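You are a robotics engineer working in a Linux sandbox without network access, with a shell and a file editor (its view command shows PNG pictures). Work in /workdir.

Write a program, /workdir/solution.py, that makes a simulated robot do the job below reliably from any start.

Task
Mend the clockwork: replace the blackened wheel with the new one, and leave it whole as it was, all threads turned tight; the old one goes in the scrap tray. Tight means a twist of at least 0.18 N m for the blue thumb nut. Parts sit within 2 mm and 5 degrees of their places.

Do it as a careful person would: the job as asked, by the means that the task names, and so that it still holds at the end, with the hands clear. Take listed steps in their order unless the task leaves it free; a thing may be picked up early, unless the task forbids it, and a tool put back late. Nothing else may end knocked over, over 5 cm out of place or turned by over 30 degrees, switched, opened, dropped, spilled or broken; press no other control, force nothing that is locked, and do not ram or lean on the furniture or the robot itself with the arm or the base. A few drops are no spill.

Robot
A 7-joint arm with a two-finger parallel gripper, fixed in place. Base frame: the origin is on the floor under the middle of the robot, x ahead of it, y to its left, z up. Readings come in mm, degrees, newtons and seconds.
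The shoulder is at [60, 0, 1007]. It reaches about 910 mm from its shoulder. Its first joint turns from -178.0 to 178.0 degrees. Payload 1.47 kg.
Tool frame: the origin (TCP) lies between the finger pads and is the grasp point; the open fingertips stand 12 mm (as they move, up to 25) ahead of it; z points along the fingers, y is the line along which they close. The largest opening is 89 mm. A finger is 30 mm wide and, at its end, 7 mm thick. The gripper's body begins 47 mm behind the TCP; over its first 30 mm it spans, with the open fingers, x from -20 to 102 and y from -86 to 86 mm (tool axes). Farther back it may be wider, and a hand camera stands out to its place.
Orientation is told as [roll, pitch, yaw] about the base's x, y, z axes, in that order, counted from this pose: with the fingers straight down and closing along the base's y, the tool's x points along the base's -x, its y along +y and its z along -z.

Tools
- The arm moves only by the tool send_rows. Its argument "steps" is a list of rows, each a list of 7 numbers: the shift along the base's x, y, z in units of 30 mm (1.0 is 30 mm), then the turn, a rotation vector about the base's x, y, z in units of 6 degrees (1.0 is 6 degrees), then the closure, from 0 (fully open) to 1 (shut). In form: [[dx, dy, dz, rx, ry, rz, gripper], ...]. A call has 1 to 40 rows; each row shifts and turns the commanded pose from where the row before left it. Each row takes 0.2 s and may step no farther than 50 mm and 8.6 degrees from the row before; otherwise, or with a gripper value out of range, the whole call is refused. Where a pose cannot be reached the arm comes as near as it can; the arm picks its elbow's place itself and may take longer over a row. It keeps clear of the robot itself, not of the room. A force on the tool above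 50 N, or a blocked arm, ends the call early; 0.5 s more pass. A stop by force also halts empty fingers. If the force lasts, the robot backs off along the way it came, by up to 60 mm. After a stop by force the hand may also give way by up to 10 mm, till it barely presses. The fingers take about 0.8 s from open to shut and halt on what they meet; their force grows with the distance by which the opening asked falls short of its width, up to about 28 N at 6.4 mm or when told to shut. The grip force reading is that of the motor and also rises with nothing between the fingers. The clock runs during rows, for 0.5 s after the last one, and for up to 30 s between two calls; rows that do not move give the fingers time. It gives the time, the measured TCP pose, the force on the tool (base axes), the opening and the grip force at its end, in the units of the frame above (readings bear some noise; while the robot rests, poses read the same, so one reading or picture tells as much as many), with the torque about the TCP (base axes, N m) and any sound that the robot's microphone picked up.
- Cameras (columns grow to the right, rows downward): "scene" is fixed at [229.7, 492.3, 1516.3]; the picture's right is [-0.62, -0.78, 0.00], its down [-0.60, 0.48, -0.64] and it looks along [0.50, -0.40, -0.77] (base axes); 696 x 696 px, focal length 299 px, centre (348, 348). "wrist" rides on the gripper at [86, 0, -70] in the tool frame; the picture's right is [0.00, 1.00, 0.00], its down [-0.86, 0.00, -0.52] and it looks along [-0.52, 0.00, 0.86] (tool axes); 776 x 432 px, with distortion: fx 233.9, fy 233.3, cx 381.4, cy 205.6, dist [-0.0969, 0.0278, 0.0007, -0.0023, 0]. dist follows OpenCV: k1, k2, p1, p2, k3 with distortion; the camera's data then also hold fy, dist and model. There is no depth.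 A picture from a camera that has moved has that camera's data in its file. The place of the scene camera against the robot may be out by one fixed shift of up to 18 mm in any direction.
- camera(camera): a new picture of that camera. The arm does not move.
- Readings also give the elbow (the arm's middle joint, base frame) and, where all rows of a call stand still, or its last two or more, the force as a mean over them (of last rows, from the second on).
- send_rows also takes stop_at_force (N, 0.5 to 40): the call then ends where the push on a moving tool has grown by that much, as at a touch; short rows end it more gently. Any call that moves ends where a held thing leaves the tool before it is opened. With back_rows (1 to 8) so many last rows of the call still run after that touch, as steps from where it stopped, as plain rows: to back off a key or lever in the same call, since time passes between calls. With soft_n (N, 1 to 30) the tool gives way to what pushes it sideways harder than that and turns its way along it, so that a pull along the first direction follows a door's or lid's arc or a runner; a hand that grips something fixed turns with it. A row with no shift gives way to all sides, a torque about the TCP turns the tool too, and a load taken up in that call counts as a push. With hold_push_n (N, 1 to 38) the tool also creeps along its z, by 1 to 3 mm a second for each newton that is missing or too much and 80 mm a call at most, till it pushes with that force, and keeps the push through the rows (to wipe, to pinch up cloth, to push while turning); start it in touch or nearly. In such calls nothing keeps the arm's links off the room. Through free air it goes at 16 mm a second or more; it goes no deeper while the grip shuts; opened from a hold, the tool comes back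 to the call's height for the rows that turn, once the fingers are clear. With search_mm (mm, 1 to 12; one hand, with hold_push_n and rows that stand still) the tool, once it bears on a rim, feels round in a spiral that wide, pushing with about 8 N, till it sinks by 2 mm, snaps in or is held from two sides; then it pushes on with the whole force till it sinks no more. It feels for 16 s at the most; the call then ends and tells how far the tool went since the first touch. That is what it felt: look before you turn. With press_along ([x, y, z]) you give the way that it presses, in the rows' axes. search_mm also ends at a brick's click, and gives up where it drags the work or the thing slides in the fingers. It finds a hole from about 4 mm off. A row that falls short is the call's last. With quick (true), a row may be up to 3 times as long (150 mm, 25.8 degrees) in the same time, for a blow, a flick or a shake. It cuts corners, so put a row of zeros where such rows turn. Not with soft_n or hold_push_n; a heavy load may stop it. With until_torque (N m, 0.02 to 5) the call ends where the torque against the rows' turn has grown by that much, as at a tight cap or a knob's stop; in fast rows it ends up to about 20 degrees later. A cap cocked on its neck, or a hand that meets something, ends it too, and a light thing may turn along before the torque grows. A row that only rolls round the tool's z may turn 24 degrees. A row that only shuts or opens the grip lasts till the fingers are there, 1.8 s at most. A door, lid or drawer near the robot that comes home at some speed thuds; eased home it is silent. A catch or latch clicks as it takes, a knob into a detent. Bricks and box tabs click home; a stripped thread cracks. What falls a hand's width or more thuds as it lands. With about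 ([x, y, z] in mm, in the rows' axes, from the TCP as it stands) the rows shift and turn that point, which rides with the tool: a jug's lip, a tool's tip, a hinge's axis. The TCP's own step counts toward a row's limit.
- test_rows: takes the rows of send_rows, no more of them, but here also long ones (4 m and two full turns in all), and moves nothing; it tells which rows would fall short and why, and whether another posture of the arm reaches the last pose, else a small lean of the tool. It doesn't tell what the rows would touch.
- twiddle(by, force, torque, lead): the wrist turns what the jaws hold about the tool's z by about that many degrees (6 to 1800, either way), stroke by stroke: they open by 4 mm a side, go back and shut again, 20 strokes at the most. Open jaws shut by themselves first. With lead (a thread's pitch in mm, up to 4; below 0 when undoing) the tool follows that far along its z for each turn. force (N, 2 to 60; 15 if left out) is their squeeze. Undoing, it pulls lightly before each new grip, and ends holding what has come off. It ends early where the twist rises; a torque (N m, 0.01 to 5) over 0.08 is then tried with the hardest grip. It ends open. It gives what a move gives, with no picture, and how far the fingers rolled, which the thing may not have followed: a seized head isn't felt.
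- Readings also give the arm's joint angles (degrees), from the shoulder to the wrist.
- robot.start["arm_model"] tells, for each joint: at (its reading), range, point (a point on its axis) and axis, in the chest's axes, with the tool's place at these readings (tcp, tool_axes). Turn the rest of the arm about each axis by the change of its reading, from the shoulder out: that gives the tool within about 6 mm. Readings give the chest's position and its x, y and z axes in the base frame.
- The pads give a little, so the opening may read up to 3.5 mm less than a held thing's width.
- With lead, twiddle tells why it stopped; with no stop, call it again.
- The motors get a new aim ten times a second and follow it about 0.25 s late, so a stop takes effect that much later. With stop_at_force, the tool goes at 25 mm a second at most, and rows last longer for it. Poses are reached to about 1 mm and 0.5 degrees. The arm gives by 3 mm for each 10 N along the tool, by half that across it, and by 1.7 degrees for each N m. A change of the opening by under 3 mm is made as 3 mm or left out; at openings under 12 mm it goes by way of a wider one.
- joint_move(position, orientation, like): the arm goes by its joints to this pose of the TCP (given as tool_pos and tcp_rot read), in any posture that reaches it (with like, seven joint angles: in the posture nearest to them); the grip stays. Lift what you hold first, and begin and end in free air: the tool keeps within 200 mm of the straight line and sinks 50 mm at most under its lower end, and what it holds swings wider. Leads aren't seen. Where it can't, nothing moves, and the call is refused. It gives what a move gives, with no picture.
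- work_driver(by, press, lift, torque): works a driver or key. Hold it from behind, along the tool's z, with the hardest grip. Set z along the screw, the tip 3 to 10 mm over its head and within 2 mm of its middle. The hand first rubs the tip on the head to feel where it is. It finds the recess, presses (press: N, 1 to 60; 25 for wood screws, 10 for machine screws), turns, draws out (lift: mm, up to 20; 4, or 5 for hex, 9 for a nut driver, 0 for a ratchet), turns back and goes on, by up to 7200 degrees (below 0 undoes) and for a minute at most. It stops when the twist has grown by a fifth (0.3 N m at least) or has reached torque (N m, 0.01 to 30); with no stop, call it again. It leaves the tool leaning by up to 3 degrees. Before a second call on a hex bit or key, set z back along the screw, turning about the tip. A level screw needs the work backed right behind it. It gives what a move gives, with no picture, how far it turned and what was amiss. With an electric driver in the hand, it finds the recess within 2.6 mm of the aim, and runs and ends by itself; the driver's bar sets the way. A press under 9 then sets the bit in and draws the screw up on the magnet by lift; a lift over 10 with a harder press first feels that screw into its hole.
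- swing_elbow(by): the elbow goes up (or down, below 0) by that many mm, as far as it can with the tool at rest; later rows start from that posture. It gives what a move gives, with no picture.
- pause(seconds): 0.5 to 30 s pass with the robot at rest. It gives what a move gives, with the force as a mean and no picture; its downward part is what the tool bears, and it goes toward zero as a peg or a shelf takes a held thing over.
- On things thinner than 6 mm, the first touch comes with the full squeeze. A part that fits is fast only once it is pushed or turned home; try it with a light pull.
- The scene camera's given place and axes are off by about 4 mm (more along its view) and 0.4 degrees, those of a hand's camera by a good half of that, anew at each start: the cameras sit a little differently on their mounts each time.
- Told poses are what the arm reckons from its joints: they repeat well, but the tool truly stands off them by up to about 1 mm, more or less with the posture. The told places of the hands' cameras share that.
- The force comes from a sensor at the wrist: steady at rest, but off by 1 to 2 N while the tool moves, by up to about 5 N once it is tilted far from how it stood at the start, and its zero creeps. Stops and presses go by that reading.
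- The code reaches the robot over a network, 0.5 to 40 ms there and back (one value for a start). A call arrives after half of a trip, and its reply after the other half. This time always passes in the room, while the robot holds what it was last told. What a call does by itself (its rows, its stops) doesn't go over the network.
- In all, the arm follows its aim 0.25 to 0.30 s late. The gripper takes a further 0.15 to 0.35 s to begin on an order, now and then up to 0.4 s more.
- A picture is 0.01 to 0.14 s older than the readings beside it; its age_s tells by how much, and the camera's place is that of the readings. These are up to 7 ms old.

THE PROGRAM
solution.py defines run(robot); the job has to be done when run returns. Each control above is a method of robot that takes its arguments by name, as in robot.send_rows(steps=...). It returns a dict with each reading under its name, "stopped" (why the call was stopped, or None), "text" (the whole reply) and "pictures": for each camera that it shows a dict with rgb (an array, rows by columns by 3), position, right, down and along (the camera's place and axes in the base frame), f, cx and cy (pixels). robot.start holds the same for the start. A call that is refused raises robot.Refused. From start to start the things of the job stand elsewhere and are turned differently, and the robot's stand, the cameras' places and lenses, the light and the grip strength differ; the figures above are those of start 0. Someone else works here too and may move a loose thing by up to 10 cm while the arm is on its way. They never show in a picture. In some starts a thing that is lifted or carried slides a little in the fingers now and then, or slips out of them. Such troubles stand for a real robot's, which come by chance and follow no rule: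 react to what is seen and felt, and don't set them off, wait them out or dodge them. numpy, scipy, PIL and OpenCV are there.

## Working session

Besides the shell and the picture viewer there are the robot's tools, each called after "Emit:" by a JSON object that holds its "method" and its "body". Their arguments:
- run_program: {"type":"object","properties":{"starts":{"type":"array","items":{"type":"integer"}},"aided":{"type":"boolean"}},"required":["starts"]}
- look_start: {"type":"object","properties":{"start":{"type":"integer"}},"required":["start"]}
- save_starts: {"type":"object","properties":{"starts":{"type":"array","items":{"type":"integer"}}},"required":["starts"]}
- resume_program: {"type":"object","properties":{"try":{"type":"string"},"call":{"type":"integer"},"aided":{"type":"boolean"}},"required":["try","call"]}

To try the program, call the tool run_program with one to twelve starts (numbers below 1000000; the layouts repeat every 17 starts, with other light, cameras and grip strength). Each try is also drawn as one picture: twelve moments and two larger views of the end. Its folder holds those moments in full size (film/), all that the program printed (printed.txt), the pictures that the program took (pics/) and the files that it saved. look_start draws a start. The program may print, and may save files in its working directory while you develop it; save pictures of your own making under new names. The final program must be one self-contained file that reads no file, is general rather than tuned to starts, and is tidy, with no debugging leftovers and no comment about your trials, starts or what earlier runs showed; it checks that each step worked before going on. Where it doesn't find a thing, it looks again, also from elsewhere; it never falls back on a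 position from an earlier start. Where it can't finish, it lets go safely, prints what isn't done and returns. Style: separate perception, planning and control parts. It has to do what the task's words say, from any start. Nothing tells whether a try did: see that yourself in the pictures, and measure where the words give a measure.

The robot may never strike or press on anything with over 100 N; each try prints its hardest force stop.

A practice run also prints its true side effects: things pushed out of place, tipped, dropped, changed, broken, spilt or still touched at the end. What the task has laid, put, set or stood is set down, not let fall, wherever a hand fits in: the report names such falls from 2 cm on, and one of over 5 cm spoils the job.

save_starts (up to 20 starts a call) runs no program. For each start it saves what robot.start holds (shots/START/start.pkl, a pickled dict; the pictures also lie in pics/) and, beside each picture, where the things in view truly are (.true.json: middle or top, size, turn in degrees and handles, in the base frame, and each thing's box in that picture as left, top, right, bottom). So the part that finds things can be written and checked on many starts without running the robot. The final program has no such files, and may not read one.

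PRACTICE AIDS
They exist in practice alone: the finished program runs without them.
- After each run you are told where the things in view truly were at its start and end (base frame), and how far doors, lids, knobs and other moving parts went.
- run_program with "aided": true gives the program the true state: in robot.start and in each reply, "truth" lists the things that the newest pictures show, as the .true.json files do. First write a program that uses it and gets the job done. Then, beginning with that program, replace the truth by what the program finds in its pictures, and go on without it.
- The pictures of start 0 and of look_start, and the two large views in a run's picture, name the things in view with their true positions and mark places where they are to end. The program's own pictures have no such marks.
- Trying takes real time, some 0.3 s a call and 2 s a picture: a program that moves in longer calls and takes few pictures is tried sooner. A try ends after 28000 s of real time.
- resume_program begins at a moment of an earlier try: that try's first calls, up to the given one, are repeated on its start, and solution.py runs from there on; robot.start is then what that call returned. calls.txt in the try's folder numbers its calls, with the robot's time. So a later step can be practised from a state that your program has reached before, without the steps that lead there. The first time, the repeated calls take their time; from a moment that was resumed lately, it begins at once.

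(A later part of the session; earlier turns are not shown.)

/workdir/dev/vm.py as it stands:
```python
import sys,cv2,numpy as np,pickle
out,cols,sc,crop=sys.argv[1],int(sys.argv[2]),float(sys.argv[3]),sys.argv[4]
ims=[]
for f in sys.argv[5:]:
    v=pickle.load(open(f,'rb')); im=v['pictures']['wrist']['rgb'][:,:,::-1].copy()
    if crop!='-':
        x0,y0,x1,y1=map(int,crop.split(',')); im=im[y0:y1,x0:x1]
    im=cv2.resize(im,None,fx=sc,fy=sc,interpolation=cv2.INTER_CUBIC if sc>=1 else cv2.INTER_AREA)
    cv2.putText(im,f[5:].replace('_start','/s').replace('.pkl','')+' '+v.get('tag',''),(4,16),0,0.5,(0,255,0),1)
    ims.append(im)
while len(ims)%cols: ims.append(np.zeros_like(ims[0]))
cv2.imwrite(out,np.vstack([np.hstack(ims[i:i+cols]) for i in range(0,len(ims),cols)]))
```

View /workdir/dev/a.png

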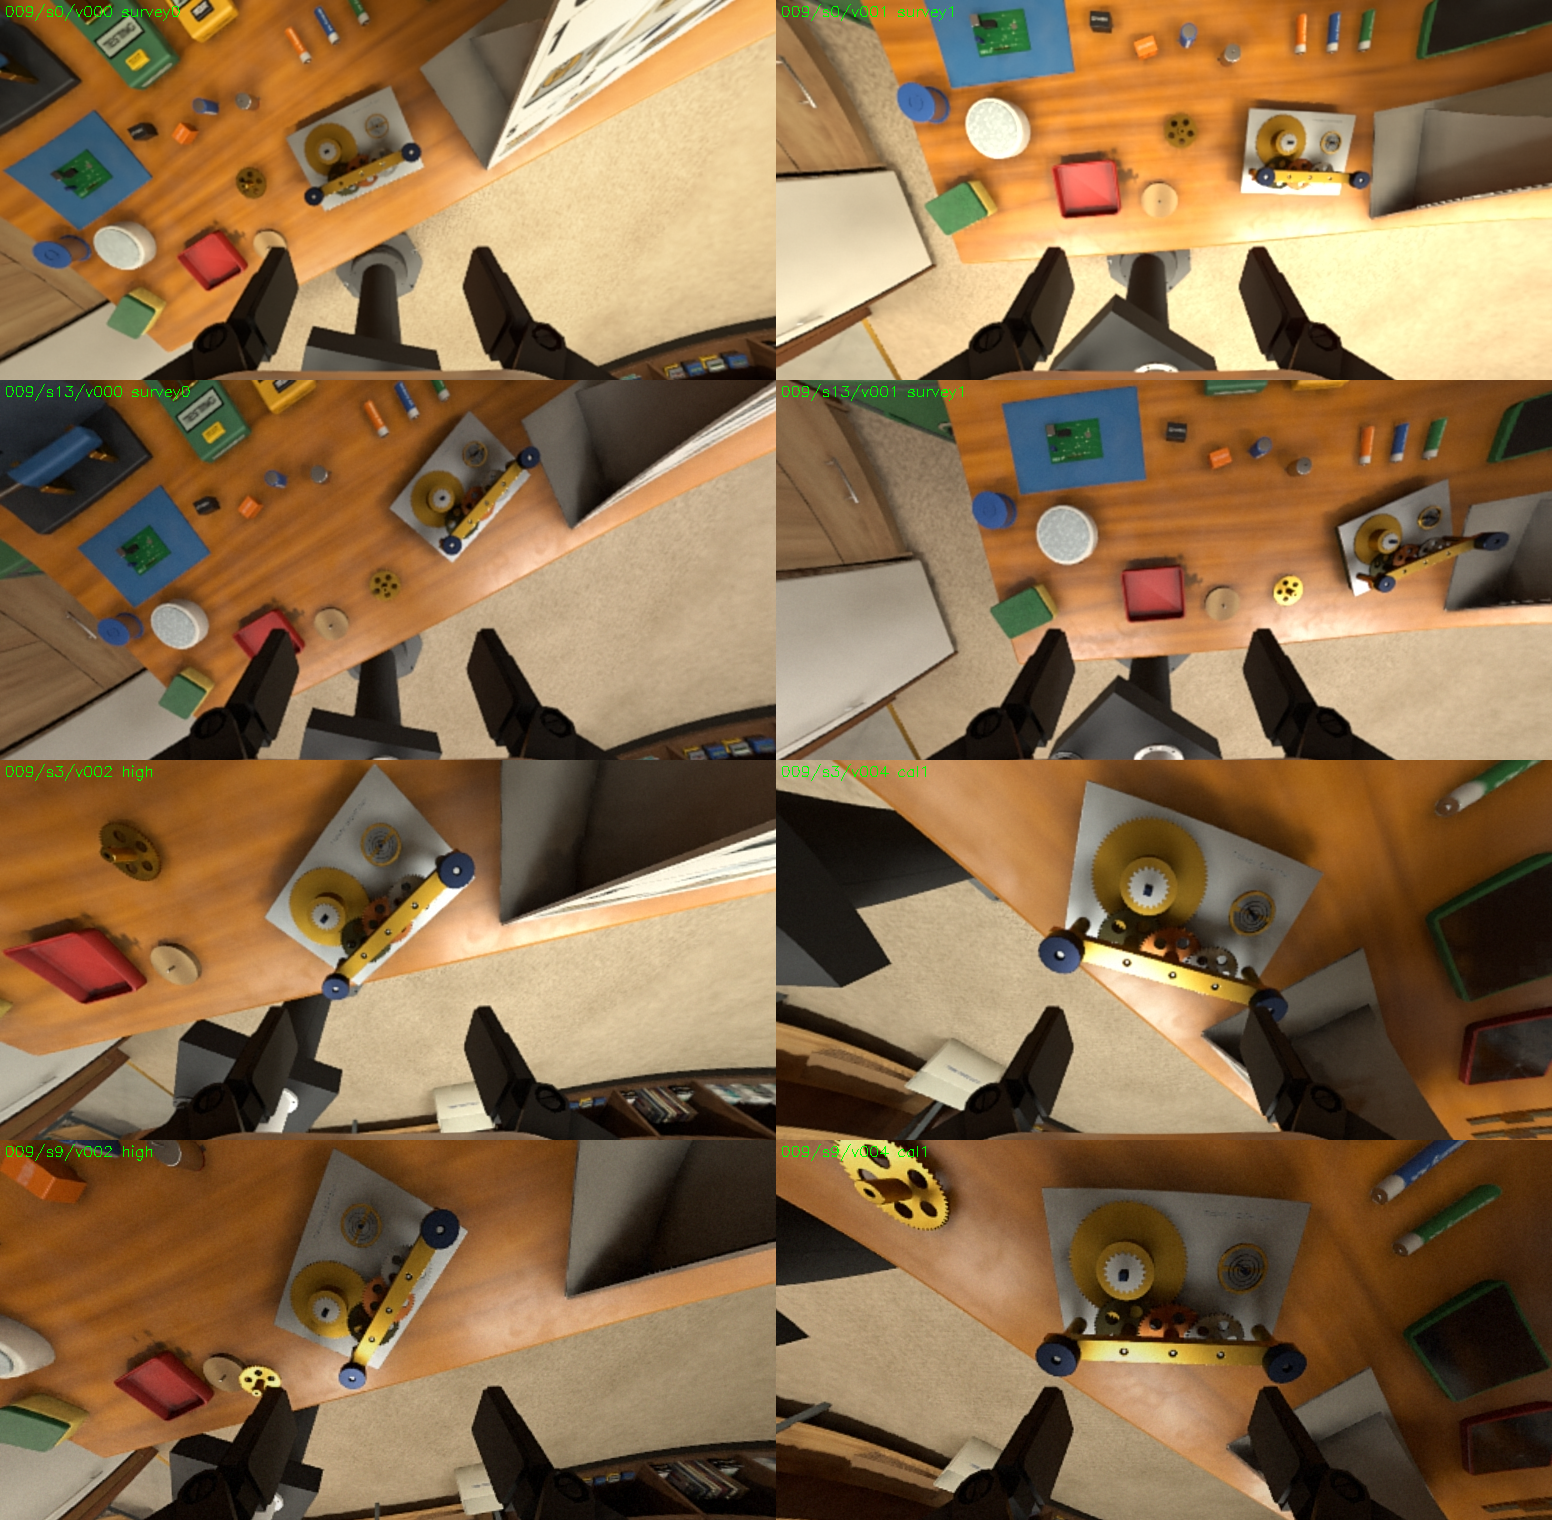

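View /workdir/dev/b.png

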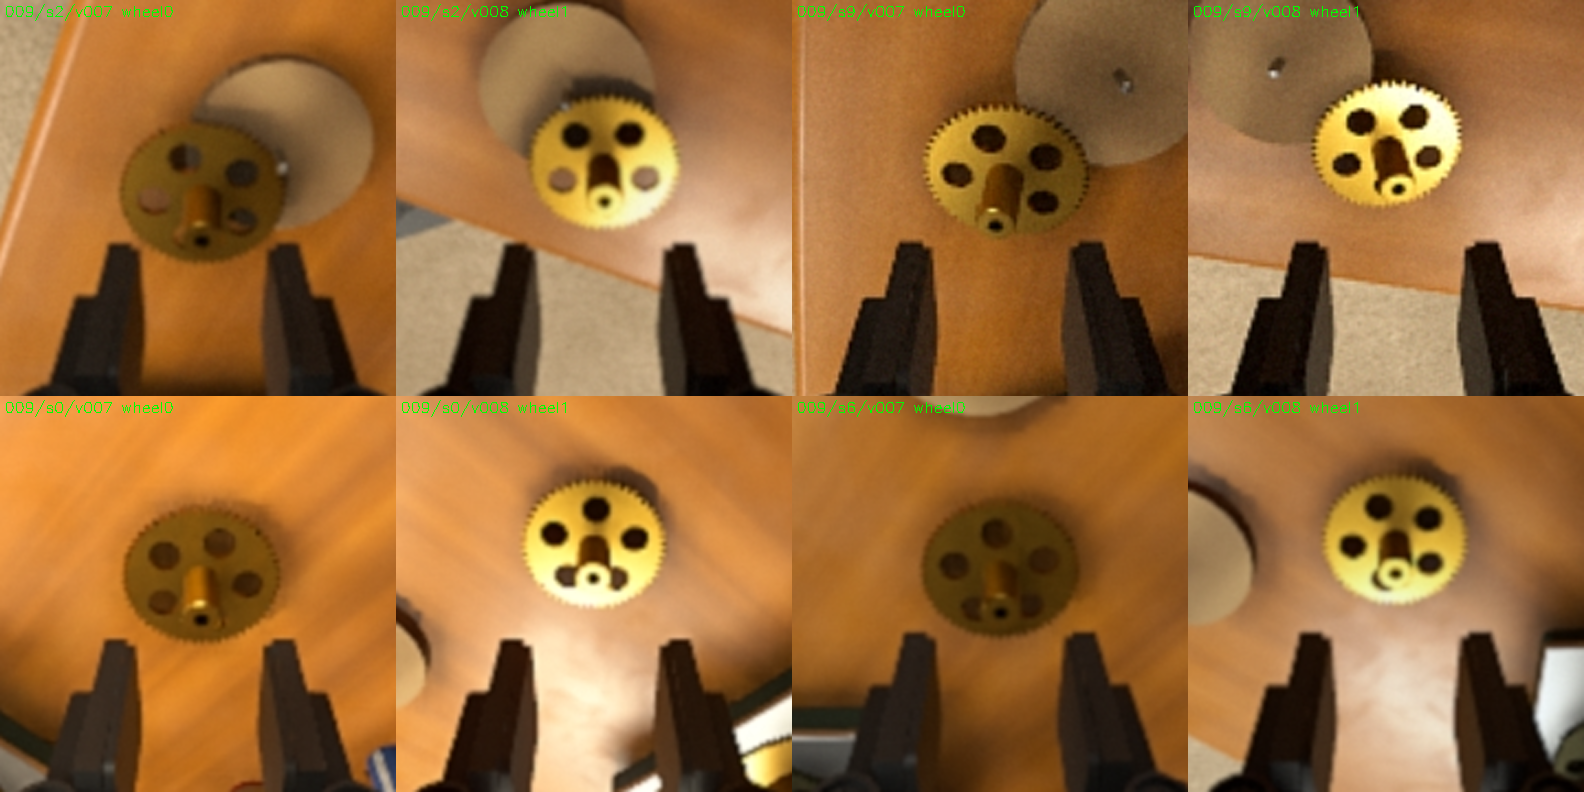

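```bash
cd /workdir
cat > dev/lib1.py <<'EOF'
import numpy as np, pickle, json
from scipy.spatial.transform import Rotation as Rot
R0=np.diag([-1.,1.,-1.])
def rot_of(rpy): return Rot.from_euler('xyz',rpy,degrees=True).as_matrix()@R0
def rpy_of(R): return Rot.from_matrix(R@R0.T).as_euler('xyz',degrees=True)
def down(yaw): return rot_of([0,0,yaw])
LOG=open('log.txt','w',buffering=1)
def log(*a): print(*a,file=LOG)
class Stop(Exception): pass
class Arm:
    def __init__(s,robot):
        s.r=robot; s.last=robot.start; s.g=max(0.0,1-s.last['opening']/88.7) if s.last['finger_force']<5 else 1.0; s.n=0
        s.sync()
    def sync(s):
        s.p=np.array(s.last['tool_pos'],float); s.R=rot_of(s.last['tcp_rot'])
    def call(s,name,tag='',**kw):
        r=s.last=getattr(s.r,name)(**kw); s.sync()
        log(tag or name,'t',r['time'],r['tool_pos'],r['tcp_rot'],'F',r.get('mean force',r['force']),'T',r['ft_torque'],'op',r['opening'],r['finger_force'],(r['stopped'] or '')[:150],r.get('sound',''))
        extra=[k for k in r if k not in ('stopped','text','time','tool_pos','tcp_rot','force','mean force','ft_torque','opening','finger_force','joint angles','elbow','chest position','chest axes','truth','pictures',"joints allow a turn about the tool's z of")]
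        if extra: log('   extra',{k:r[k] for k in extra})
        return r
    def rows(s,rows,tag='rows',**kw):
        return s.call('send_rows',tag,steps=[[float(x) for x in r] for r in rows],**kw)
    def go(s,p,R=None,step=45,astep=8,rest=0,must=True,**kw):
        p=np.array(p,float); R=s.R if R is None else R
        d=p-s.p; rv=Rot.from_matrix(R@s.R.T).as_rotvec(degrees=True)
        n=int(max(1,np.ceil(np.linalg.norm(d)/step),np.ceil(np.linalg.norm(rv)/astep)))
        r=s.rows([[*(d/n/30),*(rv/n/6),s.g]]*n+[[0]*6+[s.g]]*rest,'go%s'%p.round(1),**kw)
        if must and (r['stopped'] or np.linalg.norm(s.p-p)>5): raise Stop('go')
        return r
    def fine(s,p,R,tol=0.35,n=4):
        for i in range(n):
            d=p-s.p; rv=Rot.from_matrix(R@s.R.T).as_rotvec(degrees=True)
            if np.linalg.norm(d[:2])<tol and abs(d[2])<1 and np.linalg.norm(rv)<0.3: break
            s.rows([[*(d*0.8/30),*(rv*0.8/6),s.g]],'fine')
    def grip(s,mm):
        s.g=float(np.clip(1-mm/88.7,0,1))
        return s.rows([[0.]*6+[s.g]],'grip%g'%mm)
    def snap(s,tag='',name=None):
        r=dict(s.r.camera(camera='wrist')); r['tag']=tag; r['pose']=s.last['tool_pos'],s.last['tcp_rot'],s.last['opening']
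        pickle.dump(r,open('v%03d.pkl'%s.n,'wb')); log('snap',s.n,tag); s.n+=1
        for t in r.get('truth',[]):
            if name and name in t['name']: log('   TRUTH',t['name'],t['centre'],t['yaw'],t['tilt'],t['foot_top_z'])
        return r
EOF
cat dev/lib1.py > solution.py; cat >> solution.py <<'EOF'
def V(xy,z): return np.array([xy[0],xy[1],z],float)
def unscrew(a,xy):
    az=np.degrees(np.arctan2(xy[1],xy[0]-60)); y0=az-159
    a.grip(35); a.go(V(xy,905),down(az-87)); 
    a.go(V(xy,872),down(az-87),step=10,stop_at_force=6); a.fine(V(xy,872),down(az-87)); a.snap('around nut')
    a.rows([[0,0,0,0,0,-4,a.g]]*3)
    og=a.g
    a.rows([[0]*6+[1]]); a.rows([[0,0,0,0,0,0.5,1]]*2,'break'); a.rows([[0,0,0,0,0,1,1]]*3+[[0,0,0,0,0,4,1]]*5,'break2')
    stroke=[[0]*6+[og]]+[[0,0,0,0,0,-4,og]]*6+[[0]*6+[1]]+[[0,0,0.4/6/30,0,0,4,1]]*6
    for k in range(10):
        a.rows(stroke*2,'strokes')
        if k>=6:
            z=a.p[2]
            r=a.rows([[0,0,3/30,0,0,0,1]]*3,'pull',stop_at_force=5)
            if a.p[2]>z+7: a.g=1; return a.p.copy(),a.R.copy()
    raise Stop('nut')
def put(a,xy,yaw,z,opening,tag):
    a.go(V(xy,max(a.p[2],900)),down(yaw))
    a.go(V(xy,z+10),down(yaw),rest=1); a.snap(tag+' carried')
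    a.go(V(xy,z-8),step=1.5,stop_at_force=2.5,must=False)
    at=a.p.copy(),a.R.copy()
    a.grip(opening)
    a.go(V(xy,z+35),rest=1); a.snap(tag+' left',tag[:3])
    a.go(V(xy,905))
    return at
def take(a,xy,yaw,z,opening,tag,lift=25):
    a.grip(opening)
    a.go(V(xy,905),down(yaw))
    a.go(V(xy,z+22),down(yaw),rest=1); a.snap(tag+' near')
    a.go(V(xy,z),step=5,stop_at_force=4); a.fine(V(xy,z),down(yaw))
    a.grip(0); a.snap(tag+' gripped')
    at=a.p.copy(),a.R.copy()
    a.go(a.p+[0,0,lift],step=4,stop_at_force=12); a.snap(tag+' lifted',tag[:3])
    a.go(V(xy,905))
    return at
def fit(a,at,hover,tag,opening=None,extra=3):
    p,R=at
    a.go(V(p,905),R); a.go(p+[0,0,hover+4],R); a.go(p+[0,0,hover],R); a.fine(p+[0,0,hover],R); a.snap(tag+' hover')
    a.go(p-[0,0,extra],R,step=1.5,stop_at_force=3,must=False)
    if a.p[2]>p[2]+1.5:
        a.snap(tag+' stuck',tag[:3])
        r=a.rows([[0]*6+[1]]*10,'search',hold_push_n=8,search_mm=3); log(r['text'])
        if a.p[2]>p[2]+1.5: a.go(V(a.p,p[2]-extra),step=1.5,stop_at_force=6,must=False)
    a.snap(tag+' in',tag[:3])
    if a.p[2]>p[2]+2.5: raise Stop('fit '+tag)
    if opening:
        a.grip(opening); a.go(V(a.p,905))
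def screw(a,xy):
    az=np.degrees(np.arctan2(xy[1],xy[0]-60)); og=1-35/88.7
    for k in range(22):
        r=a.rows([[0,0,-0.4/6/30,0,0,-4,1]]*6,'turn',until_torque=0.08)
        if r['stopped']: break
        a.rows([[0]*6+[og]]+[[0,0,0,0,0,4,og]]*6+[[0]*6+[1]],'back')
        if k in (0,3,12): a.snap('screwing','nut')
    for k in range(10):
        r=a.rows([[0,0,0,0,0,-0.5,1]]+[[0]*6+[1]]*2,'tighten')
        if abs(r['ft_torque'][2])>0.24: break
    a.grip(35); a.go(V(a.p,905)); a.snap('tight','nut')
def job(a,robot):
    T=robot.start['truth']
    b=[t for t in T if t['name']=='brass bridge'][0]; Y=b['yaw']
    c=np.mean([t['centre'][:2] for t in T if t['name'].split()[0] in('brass','copper','blue')],0)
    ax=np.array([np.cos(np.radians(Y)),np.sin(np.radians(Y))])
    tr=np.array([t for t in T if t['name']=='clock scrap'][0]['top'][:2])
    nw=np.array([t for t in T if t['name']=='new wheel'][0]['centre'][:2])
    B=lambda u,v: tr+np.array([u+v,v-u])/2**.5
    if Y==-51: spots=[B(200,-20),B(200,-80),B(330,-85),B(80,100),B(10,100)]
    elif Y==-38: spots=[B(200,50),B(200,110),B(50,100),B(40,-85),B(-30,-85)]
    else: spots=[B(200,-70),B(190,100),B(50,100),B(40,-85),B(-30,-85)]
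    a.call('joint_move',position=[560,150,1050],orientation=[0,0,-80],like=[15,20,0,80,0,80,-90])
    nuts=[]
    for s,spot in zip((-72,72),spots):
        off=unscrew(a,c+s*ax); a.go(a.p+[0,0,10],step=4,stop_at_force=6); a.snap('nut lifted','nut')
        nuts.append((off,put(a,spot,-45,806,36,'nut')))
    br=take(a,c,Y,862,30,'bridge',22); brp=put(a,spots[2],-45,805,30,'bridge')
    a.grip(88.7)
    for y in (-20,-85,-140):
        a.go(V(c,900),down(y),astep=23,rest=1) if y!=-20 else a.go(V(c,900),down(y),rest=1); a.snap('open clock')
    a.go(V(c,905),down(Y))
    si=take(a,c+32*ax,Y,852,24,'silver',32); sip=put(a,spots[3],-45,826,24,'silver')
    co=take(a,c,Y,852,24,'copper',42); cop=put(a,spots[4],-45,826,24,'copper')
    bl=take(a,c-32*ax,Y,852,24,'black',42); put(a,tr,-45,830,24,'black')
    a.grip(88.7)
    for y in (-20,-85,-140):
        a.go(V(c,890),down(y),rest=1); a.snap('bare')
    a.go(V(c,905),down(Y))
    take(a,nw,-45,826,24,'new',10); fit(a,bl,41,'new',24)
    take(a,cop[0],-45,cop[0][2],24,'copper',10); fit(a,co,41,'copper',24)
    take(a,sip[0],-45,sip[0][2],24,'silver',10); fit(a,si,41,'silver',24)
    take(a,brp[0],-45,brp[0][2],30,'bridge',10); fit(a,br,21,'bridge',30)
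    for (off,park),s in zip(nuts,(-72,72)):
        take(a,park[0],-45,park[0][2],36,'nut',10)
        fit(a,(V(off[0],park[0][2]+71.5),off[1]),7,'nut')
        screw(a,off[0])
def run(robot):
    a=Arm(robot)
    try: job(a,robot)
    except Stop as e: print('STOP',e); a.snap('stop')
EOF
```

```text
(no output)
```

Emit:
{"method": "run_program", "body": {"starts": [0,4,6,8], "aided": true}}

```text
start 0: the program ran to its end; ended at 386 s after 239 calls; force stops 0; side effects: none; picture: runs/010_start0/film.png
truly, at the start (base frame, mm): clockwork plate middle [636.0, 194.0, 817.0], turned -51.0 degrees; new wheel middle [541.0, 354.0, 795.0], turned 154.0 degrees; copper third wheel middle [612.0, 175.0, 821.0], turned -51.0 degrees; silver escape wheel middle [633.0, 150.0, 821.0], turned -51.0 degrees; brass bridge middle [612.0, 175.0, 841.0], turned -51.0 degrees; blue thumb nut middle [567.0, 231.0, 851.0], turned -51.0 degrees; blue thumb nut middle [658.0, 119.0, 851.0], turned -51.0 degrees; blackened wheel middle [592.0, 200.0, 821.0], turned -51.0 degrees; clock scrap top [375.0, 410.0, 784.0], turned -45.0 degrees
truly, at the end (base frame, mm): clockwork plate middle [636.0, 194.0, 817.0], turned -51.0 degrees; new wheel middle [592.0, 200.0, 821.0], turned 148.0 degrees; copper third wheel middle [612.0, 175.0, 821.0], turned -51.0 degrees; silver escape wheel middle [521.0, 483.0, 795.0], turned -29.0 degrees; brass bridge middle [548.0, 116.0, 784.0], turned -45.0 degrees; blue thumb nut middle [502.0, 254.0, 786.0], turned 166.0 degrees; blue thumb nut middle [460.0, 212.0, 786.0], turned -88.0 degrees; blackened wheel middle [375.0, 409.0, 799.0], turned -45.0 degrees; clock scrap top [375.0, 410.0, 784.0], turned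 -45.0 degrees; double-a battery middle [763.0, 311.0, 787.0], turned -45.0 degrees; double-a battery middle [799.0, 276.0, 787.0], turned -45.0 degrees; double-a battery middle [834.0, 240.0, 787.0], turned -45.0 degrees; small motor middle [668.0, 371.0, 798.0], turned -45.0 degrees; wheel stand middle [435.0, 308.0, 791.0], turned -135.0 degrees; capacitor middle [647.0, 435.0, 795.0], turned -45.0 degrees; battery tester test key middle [772.0, 440.0, 808.0], slid to -0.0 (shut 0.0, open 3.0)
truly, parts that move: battery tester test key slides from 0 (shut) to 3 (open) mm: -0 at the start, -0 to -0 on the way, -0 at the end; parts meter test key slides from 0 (shut) to 3 (open) mm: -0 at the start, -0 to -0 on the way, -0 at the end; repair bench left top drawer slides from 0 (shut) to 384 (open) mm: 0 at the start, 0 to 0 on the way, 0 at the end
STOP fit silver

start 4: the program ran to its end; ended at 363 s after 222 calls; force stops 0; side effects: none; picture: runs/010_start4/film.png
truly, at the start (base frame, mm): clockwork plate middle [590.0, 141.0, 817.0], turned -26.0 degrees; new wheel middle [482.0, 262.0, 795.0], turned 131.0 degrees; copper third wheel middle [577.0, 114.0, 821.0], turned -26.0 degrees; silver escape wheel middle [606.0, 100.0, 821.0], turned -26.0 degrees; brass bridge middle [577.0, 114.0, 841.0], turned -26.0 degrees; blue thumb nut middle [512.0, 146.0, 851.0], turned -26.0 degrees; blue thumb nut middle [642.0, 83.0, 851.0], turned -26.0 degrees; blackened wheel middle [548.0, 128.0, 821.0], turned -26.0 degrees; clock scrap top [339.0, 375.0, 784.0], turned -45.0 degrees; scrap tray middle [339.0, 375.0, 791.0], turned -45.0 degrees; flux remover pad middle [329.0, 541.0, 795.0], turned -45.0 degrees; sponge middle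 [173.0, 527.0, 796.0], turned -25.0 degrees; wheel stand middle [399.0, 272.0, 791.0], turned -135.0 degrees; solder reel middle [286.0, 654.0, 794.0], turned -45.0 degrees; relay middle [562.0, 435.0, 790.0], turned -30.0 degrees; faulty circuit board middle [445.0, 615.0, 790.0], turned -45.0 degrees
truly, at the end (base frame, mm): clockwork plate middle [590.0, 141.0, 817.0], turned -26.0 degrees; new wheel middle [549.0, 128.0, 821.0], turned 152.0 degrees; copper third wheel middle [577.0, 114.0, 821.0], turned -26.0 degrees; silver escape wheel middle [329.0, 298.0, 795.0], turned -55.0 degrees; brass bridge middle [445.0, 411.0, 784.0], turned -45.0 degrees; blue thumb nut middle [433.0, 184.0, 786.0], turned -152.0 degrees; blue thumb nut middle [546.0, 311.0, 786.0], turned -61.0 degrees; blackened wheel middle [339.0, 377.0, 799.0], turned -45.0 degrees; clock scrap top [340.0, 376.0, 784.0], turned -44.0 degrees; wheel stand middle [399.0, 272.0, 791.0], turned -135.0 degrees; scrap tray middle [340.0, 376.0, 791.0], turned -44.0 degrees; flux remover pad middle [329.0, 541.0, 795.0], turned -45.0 degrees; sponge middle [173.0, 527.0, 796.0], turned -25.0 degrees; relay middle [562.0, 435.0, 790.0], turned -30.0 degrees; capacitor middle [612.0, 400.0, 795.0], turned -45.0 degrees; suspect relay middle [548.0, 506.0, 790.0], turned -55.0 degrees
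truly, parts that move: battery charger power switch slides from 0 (shut) to 12 (open) mm: 0 at the start, 0 to 0 on the way, 0 at the end; parts meter test key slides from 0 (shut) to 3 (open) mm: -0 at the start, -0 to -0 on the way, -0 at the end; battery tester test key slides from 0 (shut) to 3 (open) mm: -0 at the start, -0 to -0 on the way, -0 at the end; repair bench left top drawer slides from 0 (shut) to 384 (open) mm: 0 at the start, 0 to 0 on the way, 0 at the end
STOP go

start 6: the program ran to its end; ended at 352 s after 216 calls; force stops 0; side effects: clock third is still touched; picture: runs/010_start6/film.png
truly, at the start (base frame, mm): clockwork plate middle [629.0, 172.0, 817.0], turned -94.0 degrees; new wheel middle [518.0, 304.0, 795.0], turned 33.0 degrees; copper third wheel middle [599.0, 175.0, 821.0], turned -94.0 degrees; silver escape wheel middle [596.0, 143.0, 821.0], turned -94.0 degrees; brass bridge middle [599.0, 175.0, 841.0], turned -94.0 degrees; blue thumb nut middle [604.0, 246.0, 851.0], turned -94.0 degrees; blue thumb nut middle [593.0, 103.0, 851.0], turned -94.0 degrees; blackened wheel middle [601.0, 206.0, 821.0], turned -94.0 degrees; clock scrap top [375.0, 410.0, 784.0], turned -45.0 degrees; scrap tray middle [375.0, 410.0, 791.0], turned -45.0 degrees; wheel stand middle [435.0, 308.0, 791.0], turned -135.0 degrees; flux remover pad middle [364.0, 576.0, 795.0], turned -45.0 degrees; relay middle [597.0, 470.0, 790.0], turned -30.0 degrees; sponge middle [208.0, 562.0, 796.0], turned -25.0 degrees; suspect relay middle [583.0, 541.0, 790.0], turned -55.0 degrees; capacitor middle [647.0, 435.0, 795.0], turned -45.0 degrees
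truly, at the end (base frame, mm): clockwork plate middle [628.0, 172.0, 817.0], turned -94.0 degrees; new wheel middle [601.0, 206.0, 821.0], turned -8.0 degrees; copper third wheel middle [598.0, 174.0, 821.0], turned -94.0 degrees; silver escape wheel middle [344.0, 320.0, 795.0], turned -45.0 degrees; brass bridge middle [482.0, 444.0, 784.0], turned -45.0 degrees; blue thumb nut middle [467.0, 219.0, 786.0], turned 136.0 degrees; blue thumb nut middle [581.0, 346.0, 786.0], turned -129.0 degrees; blackened wheel middle [376.0, 410.0, 799.0], turned -45.0 degrees; clock scrap top [375.0, 410.0, 784.0], turned -45.0 degrees; wheel stand middle [435.0, 308.0, 791.0], turned -135.0 degrees; double-a battery middle [763.0, 311.0, 787.0], turned -45.0 degrees; double-a battery middle [799.0, 276.0, 787.0], turned -45.0 degrees; double-a battery middle [834.0, 240.0, 787.0], turned -45.0 degrees; relay middle [597.0, 470.0, 790.0], turned -30.0 degrees; scrap tray middle [375.0, 410.0, 791.0], turned -45.0 degrees; phone middle [947.0, 127.0, 784.0], turned 51.0 degrees
truly, parts that move: parts meter test key slides from 0 (shut) to 3 (open) mm: -0 at the start, -0 to -0 on the way, -0 at the end; battery tester test key slides from 0 (shut) to 3 (open) mm: -0 at the start, -0 to -0 on the way, -0 at the end; repair bench left top drawer slides from 0 (shut) to 384 (open) mm: 0 at the start, 0 to 0 on the way, 0 at the end
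STOP fit copper

start 8: the program ran to its end; ended at 637 s after 394 calls; force stops 0; side effects: none; picture: runs/010_start8/film.png
truly, at the start (base frame, mm): clockwork plate middle [659.0, 127.0, 817.0], turned -38.0 degrees; new wheel middle [530.0, 213.0, 795.0], turned 104.0 degrees; copper third wheel middle [641.0, 103.0, 821.0], turned -38.0 degrees; silver escape wheel middle [666.0, 83.0, 821.0], turned -38.0 degrees; brass bridge middle [641.0, 103.0, 841.0], turned -38.0 degrees; blue thumb nut middle [584.0, 147.0, 851.0], turned -38.0 degrees; blue thumb nut middle [698.0, 59.0, 851.0], turned -38.0 degrees; blackened wheel middle [616.0, 123.0, 821.0], turned -38.0 degrees; clock scrap top [410.0, 375.0, 784.0], turned -45.0 degrees; wheel stand middle [470.0, 272.0, 791.0], turned -135.0 degrees; scrap tray middle [410.0, 375.0, 791.0], turned -45.0 degrees; small motor middle [704.0, 336.0, 798.0], turned -45.0 degrees
truly, at the end (base frame, mm): clockwork plate middle [659.0, 127.0, 817.0], turned -38.0 degrees; new wheel middle [615.0, 123.0, 821.0], turned 110.0 degrees; copper third wheel middle [641.0, 103.0, 821.0], turned -38.0 degrees; silver escape wheel middle [666.0, 83.0, 821.0], turned -38.0 degrees; brass bridge middle [641.0, 104.0, 841.0], turned -38.0 degrees; blue thumb nut middle [584.0, 147.0, 851.0], turned -50.0 degrees; blue thumb nut middle [698.0, 59.0, 851.0], turned -130.0 degrees; blackened wheel middle [411.0, 375.0, 799.0], turned -45.0 degrees; clock scrap top [410.0, 375.0, 784.0], turned -45.0 degrees; double-a battery middle [870.0, 205.0, 787.0], turned -45.0 degrees; double-a battery middle [834.0, 240.0, 787.0], turned -45.0 degrees; double-a battery middle [799.0, 276.0, 787.0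], turned -45.0 degrees; small motor middle [704.0, 336.0, 798.0], turned -45.0 degrees; clockwork leaflet middle [941.0, -120.0, 913.0], turned -45.0 degrees; wheel stand middle [470.0, 272.0, 791.0], turned -135.0 degrees; capacitor middle [682.0, 400.0, 795.0], turned -45.0 degrees
truly, parts that move: battery tester test key slides from 0 (shut) to 3 (open) mm: -0 at the start, -0 to -0 on the way, -0 at the end; parts meter test key slides from 0 (shut) to 3 (open) mm: -0 at the start, -0 to -0 on the way, -0 at the end; repair bench left top drawer slides from 0 (shut) to 384 (open) mm: 0 at the start, 0 to 0 on the way, 0 at the end
```

```bash
cd /workdir
cd runs/010_start8; grep -nE "^(break|pull|search|tighten|turn|   extra|   TRUTH)" log.txt | sed -E 's/the commanded pose.*//; s/stopped in row/row/' | awk '!/^[0-9]*:turn/ || NR%4==0 || /row/' | cut -c1-190 | head -90
```

```text
12:break t 13.4 [584.7, 147.4, 872.1] [0.1, 0.4, -137.4] F [1.6, -0.4, 0.4] T [-0.07, -0.02, -0.06] op 24.7 28.1  
13:break2 t 15.5 [583.4, 146.8, 872.5] [0.0, 0.4, 1.1] F [-2.6, -0.7, 0.4] T [-0.02, 0.04, -0.04] op 24.7 28.2  
21:pull t 79.5 [584.4, 146.9, 889.4] [0.0, 0.2, 0.6] F [0.0, 0.4, -0.3] T [-0.06, 0.01, -0.01] op 24.7 27.7  
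24:   TRUTH blue thumb nut [585.0, 147.0, 877.0] -35.0 0 [870.0, 883.0]
25:   TRUTH blue thumb nut [698.0, 59.0, 851.0] -38.0 0 [845.0, 858.0]
30:   extra {'row 7': "the force on the tool changed by as much as was asked; 
34:   TRUTH blue thumb nut [587.0, 269.0, 786.0] -80.0 0 [780.0, 793.0]
35:   TRUTH blue thumb nut [698.0, 59.0, 851.0] -38.0 0 [845.0, 858.0]
47:break t 99.4 [698.3, 58.5, 872.3] [0.1, 0.1, -147.8] F [0.1, 0.8, 0.3] T [-0.03, 0.01, -0.1] op 24.7 28.4  
48:break2 t 101.6 [697.0, 58.3, 872.8] [0.0, 0.1, -9.5] F [-3.7, -0.6, 0.6] T [0.06, -0.05, -0.02] op 24.7 28.1  
56:pull t 165.1 [696.9, 58.5, 880.7] [-0.1, 0.4, -9.5] F [-4.2, -0.1, 0.0] T [0.04, 0.03, -0.03] op 24.7 27.3 row 3: the force on the tool changed by as much as was asked; 
57:   extra {'row 3': "the force on the tool changed by as much as was asked; 
59:pull t 175.6 [698.2, 59.5, 890.7] [-0.1, 0.0, -9.7] F [0.2, 0.1, -0.6] T [-0.01, 0.02, 0.0] op 24.7 28.2  
62:   TRUTH blue thumb nut [587.0, 269.0, 786.0] -80.0 0 [780.0, 793.0]
63:   TRUTH blue thumb nut [699.0, 59.0, 876.0] -117.0 0 [870.0, 883.0]
68:   extra {'row 6': "the force on the tool changed by as much as was asked; 
72:   TRUTH blue thumb nut [587.0, 269.0, 786.0] -80.0 0 [780.0, 793.0]
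73:   TRUTH blue thumb nut [629.0, 312.0, 786.0] -153.0 0 [780.0, 793.0]
88:   TRUTH brass bridge [642.0, 103.0, 863.0] -38.0 0 [859.0, 867.0]
94:   extra {'row 10': "the force on the tool changed by as much as was asked; 
98:   TRUTH brass bridge [516.0, 410.0, 784.0] -45.0 0 [780.0, 788.0]
121:   TRUTH silver escape wheel [666.0, 83.0, 853.0] -38.0 0 [838.0, 868.0]
127:   extra {'row 9': "the force on the tool changed by as much as was asked; 
131:   TRUTH silver escape wheel [379.0, 286.0, 795.0] -45.0 0 [780.0, 810.0]
142:   TRUTH copper third wheel [641.0, 104.0, 864.0] -38.0 0 [849.0, 879.0]
148:   extra {'row 9': "the force on the tool changed by as much as was asked; 
152:   TRUTH copper third wheel [330.0, 336.0, 795.0] -45.0 0 [780.0, 810.0]
167:   TRUTH blackened wheel [616.0, 123.0, 864.0] -38.0 0 [849.0, 879.0]
173:   extra {'row 10': "the force on the tool changed by as much as was asked; 
177:   TRUTH blackened wheel [411.0, 375.0, 799.0] -45.0 0 [784.0, 814.0]
199:   TRUTH new wheel [530.0, 213.0, 805.0] 104.0 1 [790.0, 821.0]
210:   extra {'row 29': "the force on the tool changed by as much as was asked; 
212:   TRUTH new wheel [616.0, 123.0, 821.0] 110.0 0 [806.0, 837.0]
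228:   TRUTH copper third wheel [330.0, 336.0, 805.0] -45.0 1 [790.0, 821.0]
238:   extra {'row 29': "the force on the tool changed by as much as was asked; 
240:   TRUTH copper third wheel [641.0, 103.0, 821.0] -38.0 1 [806.0, 837.0]
256:   TRUTH silver escape wheel [378.0, 287.0, 805.0] -45.0 1 [790.0, 820.0]
267:   extra {'row 30': "the force on the tool changed by as much as was asked; 
269:   TRUTH silver escape wheel [666.0, 83.0, 821.0] -38.0 1 [806.0, 836.0]
285:   TRUTH brass bridge [516.0, 410.0, 794.0] -45.0 0 [790.0, 798.0]
293:   extra {'row 16': "the force on the tool changed by as much as was asked; 
295:   TRUTH brass bridge [641.0, 104.0, 841.0] -38.0 0 [837.0, 845.0]
311:   TRUTH blue thumb nut [586.0, 269.0, 797.0] -80.0 0 [790.0, 803.0]
312:   TRUTH blue thumb nut [629.0, 312.0, 786.0] -153.0 0 [780.0, 793.0]
321:   extra {'row 7': "the force on the tool changed by as much as was asked; 
323:   TRUTH blue thumb nut [585.0, 148.0, 860.0] -35.0 0 [853.0, 867.0]
324:   TRUTH blue thumb nut [629.0, 312.0, 786.0] -153.0 0 [780.0, 793.0]
325:search t 422.9 [583.7, 146.8, 879.9] [0.1, -0.3, 0.6] F [-0.5, 0.75, 6.93] T [-0.01, -0.03, 0.02] op 24.7 28.0 row 10: it sank and bears again, or is held from two sides; 
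326:   extra {'the tool went since the first touch': [-0.9, -0.3, -2.9], 'row 10': 'it sank and bears again, or is held from two sides; 
343:   TRUTH blue thumb nut [584.0, 147.0, 857.0] -35.0 0 [851.0, 864.0]
344:   TRUTH blue thumb nut [629.0, 312.0, 786.0] -153.0 0 [780.0, 793.0]
345:turn t 425.2 [584.8, 147.1, 879.5] [0.1, -0.3, -143.7] F [2.3, 1.0, -1.5] T [-0.01, -0.04, 0.03] op 24.7 27.8  
348:   TRUTH blue thumb nut [584.0, 147.0, 857.0] -179.0 0 [851.0, 864.0]
349:   TRUTH blue thumb nut [629.0, 312.0, 786.0] -153.0 0 [780.0, 793.0]
352:turn t 436.4 [584.6, 147.1, 877.9] [0.3, -0.3, -143.7] F [2.5, 0.7, -0.1] T [0.0, 0.0, 0.03] op 24.7 27.9  
357:   TRUTH blue thumb nut [584.0, 147.0, 856.0] 108.0 0 [849.0, 862.0]
358:   TRUTH blue thumb nut [629.0, 312.0, 786.0] -153.0 0 [780.0, 793.0]
359:turn t 447.3 [584.5, 147.1, 876.7] [-0.1, -0.4, -143.8] F [2.9, 0.7, -0.3] T [-0.01, -0.01, 0.03] op 24.7 28.4  
367:turn t 470.4 [584.4, 147.1, 874.6] [-0.2, -0.3, -143.5] F [2.7, 0.3, -0.2] T [0.01, 0.03, 0.03] op 24.7 27.8  
375:turn t 492.5 [584.9, 147.2, 872.1] [-0.2, -0.3, -143.5] F [3.2, 1.1, -0.4] T [-0.02, 0.07, 0.02] op 24.7 27.9  
378:   TRUTH blue thumb nut [584.0, 147.0, 852.0] -109.0 0 [846.0, 859.0]
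379:   TRUTH blue thumb nut [629.0, 312.0, 786.0] -153.0 0 [780.0, 793.0]
382:turn t 505.0 [584.5, 147.2, 871.0] [-0.1, -0.4, -138.6] F [-0.3, 0.6, -0.5] T [-0.14, -0.16, 0.05] op 24.7 27.9 row 6: the torque grew by the amount asked; 
383:   extra {'row 6': 'the torque grew by the amount asked; 
384:tighten t 506.1 [584.5, 147.2, 871.0] [-0.1, -0.4, -141.6] F [0.03, -0.15, -0.2] T [0.03, -0.02, 0.1] op 24.7 28.1  
385:tighten t 507.2 [584.5, 147.2, 870.9] [-0.1, -0.4, -144.5] F [-0.11, 0.17, -0.38] T [-0.13, -0.18, 0.08] op 24.7 28.4  
386:tighten t 508.4 [584.5, 147.1, 870.9] [-0.1, -0.4, -147.3] F [0.03, 0.18, -0.16] T [-0.04, 0.03, 0.06] op 24.7 27.3  
387:tighten t 509.5 [584.5, 147.1, 870.9] [-0.1, -0.4, -150.4] F [0.3, -0.13, -0.4] T [0.08, 0.15, 0.17] op 24.7 27.8  
388:tighten t 510.6 [584.6, 147.1, 870.9] [-0.1, -0.4, -153.3] F [0.47, -0.22, -0.49] T [-0.18, -0.03, 0.2] op 24.7 28.3  
389:tighten t 511.8 [584.7, 147.1, 870.9] [-0.1, -0.4, -156.1] F [0.49, 0.02, -0.29] T [-0.05, -0.06, 0.11] op 24.7 27.0  
390:tighten t 512.9 [584.7, 147.1, 870.9] [-0.1, -0.4, -159.0] F [0.09, -0.03, -0.14] T [-0.14, -0.11, 0.25] op 24.7 27.5  
394:   TRUTH blue thumb nut [584.0, 147.0, 851.0] -50.0 0 [845.0, 858.0]
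395:   TRUTH blue thumb nut [629.0, 312.0, 786.0] -153.0 0 [780.0, 793.0]
409:   TRUTH blue thumb nut [584.0, 147.0, 851.0] -50.0 0 [845.0, 858.0]
410:   TRUTH blue thumb nut [629.0, 312.0, 796.0] -153.0 0 [790.0, 803.0]
421:   extra {'row 5': "the force on the tool changed by as much as was asked; 
423:   TRUTH blue thumb nut [584.0, 147.0, 851.0] -50.0 0 [845.0, 858.0]
424:   TRUTH blue thumb nut [700.0, 60.0, 861.0] -117.0 0 [855.0, 868.0]
425:search t 545.6 [696.5, 58.4, 881.6] [0.1, 0.2, -9.7] F [-0.57, 0.17, 7.08] T [0.0, -0.01, 0.01] op 24.7 27.9 row 10: it sank and bears again, or is held from two sides; 
426:   extra {'the tool went since the first touch': [-2.2, -1.5, -4.4], 'row 10': 'it sank and bears again, or is held from two sides; 
443:   TRUTH blue thumb nut [584.0, 147.0, 851.0] -50.0 0 [845.0, 858.0]
444:   TRUTH blue thumb nut [698.0, 59.0, 857.0] -117.0 0 [851.0, 864.0]
445:turn t 548.1 [698.4, 58.9, 881.4] [0.1, 0.8, -154.0] F [7.0, 1.4, -2.3] T [-0.07, -0.1, 0.03] op 24.7 27.8  
448:   TRUTH blue thumb nut [584.0, 147.0, 851.0] -50.0 0 [845.0, 858.0]
449:   TRUTH blue thumb nut [698.0, 59.0, 857.0] 98.0 0 [851.0, 864.0]
452:turn t 560.4 [698.1, 58.6, 879.6] [0.0, 0.2, -154.0] F [3.2, 0.0, -0.4] T [0.01, 0.0, 0.03] op 24.7 27.9  
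457:   TRUTH blue thumb nut [584.0, 147.0, 851.0] -50.0 0 [845.0, 858.0]
458:   TRUTH blue thumb nut [698.0, 59.0, 856.0] 25.0 0 [849.0, 862.0]
459:turn t 572.1 [698.0, 58.3, 878.6] [0.2, 0.3, -154.1] F [3.6, 0.1, -0.2] T [0.03, 0.05, 0.03] op 24.7 27.4  
467:turn t 596.0 [698.2, 58.6, 876.4] [0.1, 0.4, -154.2] F [3.8, 0.9, -0.3] T [-0.01, 0.04, 0.03] op 24.7 28.0  
```

```bash
cd /workdir/runs; for s in 0 4 6; do echo == $s; grep -E "TRUTH silver" 010_start$s/log.txt; tail -12 010_start$s/log.txt | sed -E 's/the commanded pose.*//' | cut -c1-200; done; grep -h "^snap" 010_start8/log.txt | cut -c6- | tr '\n' ';'
```

```text
== 0
   TRUTH silver escape wheel [632.0, 150.0, 853.0] -51.0 0 [838.0, 868.0]
   TRUTH silver escape wheel [503.0, 424.0, 795.0] -45.0 0 [780.0, 810.0]
   TRUTH silver escape wheel [521.0, 483.0, 795.0] -29.0 53 [762.0, 827.0]
   TRUTH silver escape wheel [521.0, 483.0, 795.0] -29.0 53 [762.0, 827.0]
   TRUTH silver escape wheel [521.0, 483.0, 795.0] -29.0 53 [762.0, 827.0]
joint angles: [-1.8, 32.5, 21.1, 92.5, -13.3, 57.5, -105.8]
elbow: [259.0, 13.2, 1228.1]
joints allow a turn about the tool's z of: [320.0, -90.0]
the tool went since the first touch: [4.3, 7.0, -7.9]
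chest position: [-0.2, 0.1, 1007.0]
chest axes: [[1.0, 0.0, 0.0], [0.0, 1.0, 0.0], [0.0, 0.0, 1.0]]
stopped in row 10: it sank and bears again, or is held from two sides; 
go[638.1 157.1 849.2] t 385.9 [638.0, 157.2, 860.4] [-0.1, 0.0, -50.8] F [0.2, -0.1, 1.3] T [0.02, 0.02, 0.0] op 0.0 22.7 stopped in row 4: the force on the tool changed by as much as was asked; 
   extra {'stopped in row 4': "the force on the tool changed by as much as was asked; 
snap 49 silver in
   TRUTH silver escape wheel [521.0, 483.0, 795.0] -29.0 53 [762.0, 827.0]
snap 50 stop
== 4
   TRUTH silver escape wheel [606.0, 100.0, 854.0] -26.0 0 [838.0, 869.0]
   TRUTH silver escape wheel [307.0, 288.0, 795.0] -45.0 0 [780.0, 810.0]
   TRUTH silver escape wheel [308.0, 288.0, 805.0] -45.0 1 [789.0, 820.0]
fine t 357.3 [307.8, 286.9, 825.5] [0.2, 0.1, -45.0] F [-0.2, 0.1, 0.0] T [-0.02, -0.03, 0.01] op 24.5 0.1  
fine t 358.1 [306.9, 285.8, 826.5] [-0.3, 0.1, -45.0] F [0.3, 0.2, -0.2] T [-0.03, 0.03, 0.01] op 24.5 0.1  
fine t 358.8 [306.6, 286.9, 826.0] [-0.3, 0.1, -45.0] F [-0.1, 0.3, 0.1] T [-0.04, -0.01, 0.01] op 24.5 0.1  
grip0 t 360.0 [306.6, 286.9, 826.0] [-0.3, 0.1, -45.0] F [-0.03, 0.1, 0.15] T [-0.05, 0.02, 0.0] op 11.2 28.2  
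snap 46 silver gripped
go[306.6 286.9 836. ] t 361.2 [307.3, 286.9, 835.4] [-0.3, 0.1, -45.0] F [0.2, -0.2, -0.3] T [0.02, 0.03, 0.01] op 11.2 28.1  
snap 47 silver lifted
   TRUTH silver escape wheel [308.0, 288.0, 805.0] -45.0 1 [789.0, 820.0]
go[307.1 286.6 905. ] t 362.2 [306.0, 286.8, 906.2] [0.0, 0.1, -45.0] F [0.1, 0.0, -0.1] T [0.01, 0.02, 0.01] op 4.1 2.1  
go[605.9  99.1 905. ] t 362.6 [308.4, 286.2, 905.7] [0.0, 0.0, -45.0] F [0.3, 0.2, -0.2] T [-0.03, 0.04, 0.01] op 0.0 23.1 stopped in row 1: the held thing left the tool; 
   extra {'stopped in row 1': 'the held thing left the tool; 
snap 48 stop
== 6
   TRUTH silver escape wheel [596.0, 143.0, 853.0] -94.0 0 [838.0, 869.0]
   TRUTH silver escape wheel [344.0, 320.0, 795.0] -45.0 0 [780.0, 810.0]
joint angles: [6.0, 24.7, 13.4, 104.2, -7.2, 50.7, -63.6]
elbow: [227.0, 30.1, 1252.1]
joints allow a turn about the tool's z of: [280.0, -140.0]
the tool went since the first touch: [-0.9, -0.7, -0.3]
chest position: [-0.1, 0.0, 1007.2]
chest axes: [[1.0, 0.0, 0.0], [0.0, 1.0, 0.0], [0.0, 0.0, 1.0]]
stopped in row 10: it sank and bears again, or is held from two sides; 
go[598.  173.6 848.3] t 351.9 [598.4, 173.8, 856.2] [1.1, 0.5, -93.7] F [0.3, 0.2, 0.5] T [-0.04, 0.05, 0.0] op 11.2 28.0 stopped in row 5: the force on the tool changed by as much as was asked; 
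   extra {'stopped in row 5': "the force on the tool changed by as much as was asked; 
snap 45 copper in
   TRUTH copper third wheel [598.0, 174.0, 821.0] -94.0 0 [806.0, 836.0]
snap 46 stop
0 around nut;1 nut lifted;2 nut carried;3 nut left;4 around nut;5 nut lifted;6 nut carried;7 nut left;8 bridge near;9 bridge gripped;10 bridge lifted;11 bridge carried;12 bridge left;13 open clock;14 open clock;15 open clock;16 silver near;17 silver gripped;18 silver lifted;19 silver carried;20 silver left;21 copper near;22 copper gripped;23 copper lifted;24 copper carried;25 copper left;26 black near;27 black gripped;28 black lifted;29 black carried;30 black left;31 bare;32 bare;33 bare;34 new near;35 new gripped;36 new lifted;37 new hover;38 new in;39 copper near;40 copper gripped;41 copper lifted;42 copper hover;43 copper in;44 silver near;45 silver gripped;46 silver lifted;47 silver hover;48 silver in;49 bridge near;50 bridge gripped;51 bridge lifted;52 bridge hover;53 bridge in;54 nut near;55 nut gripped;56 nut lifted;57 nut hover;58 nut stuck;59 nut in;60 screwing;61 screwing;62 screwing;63 tight;64 nut near;65 nut gripped;66 nut lifted;67 nut hover;68 nut stuck;69 nut in;70 screwing;71 screwing;72 screwing;73 tight;
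```

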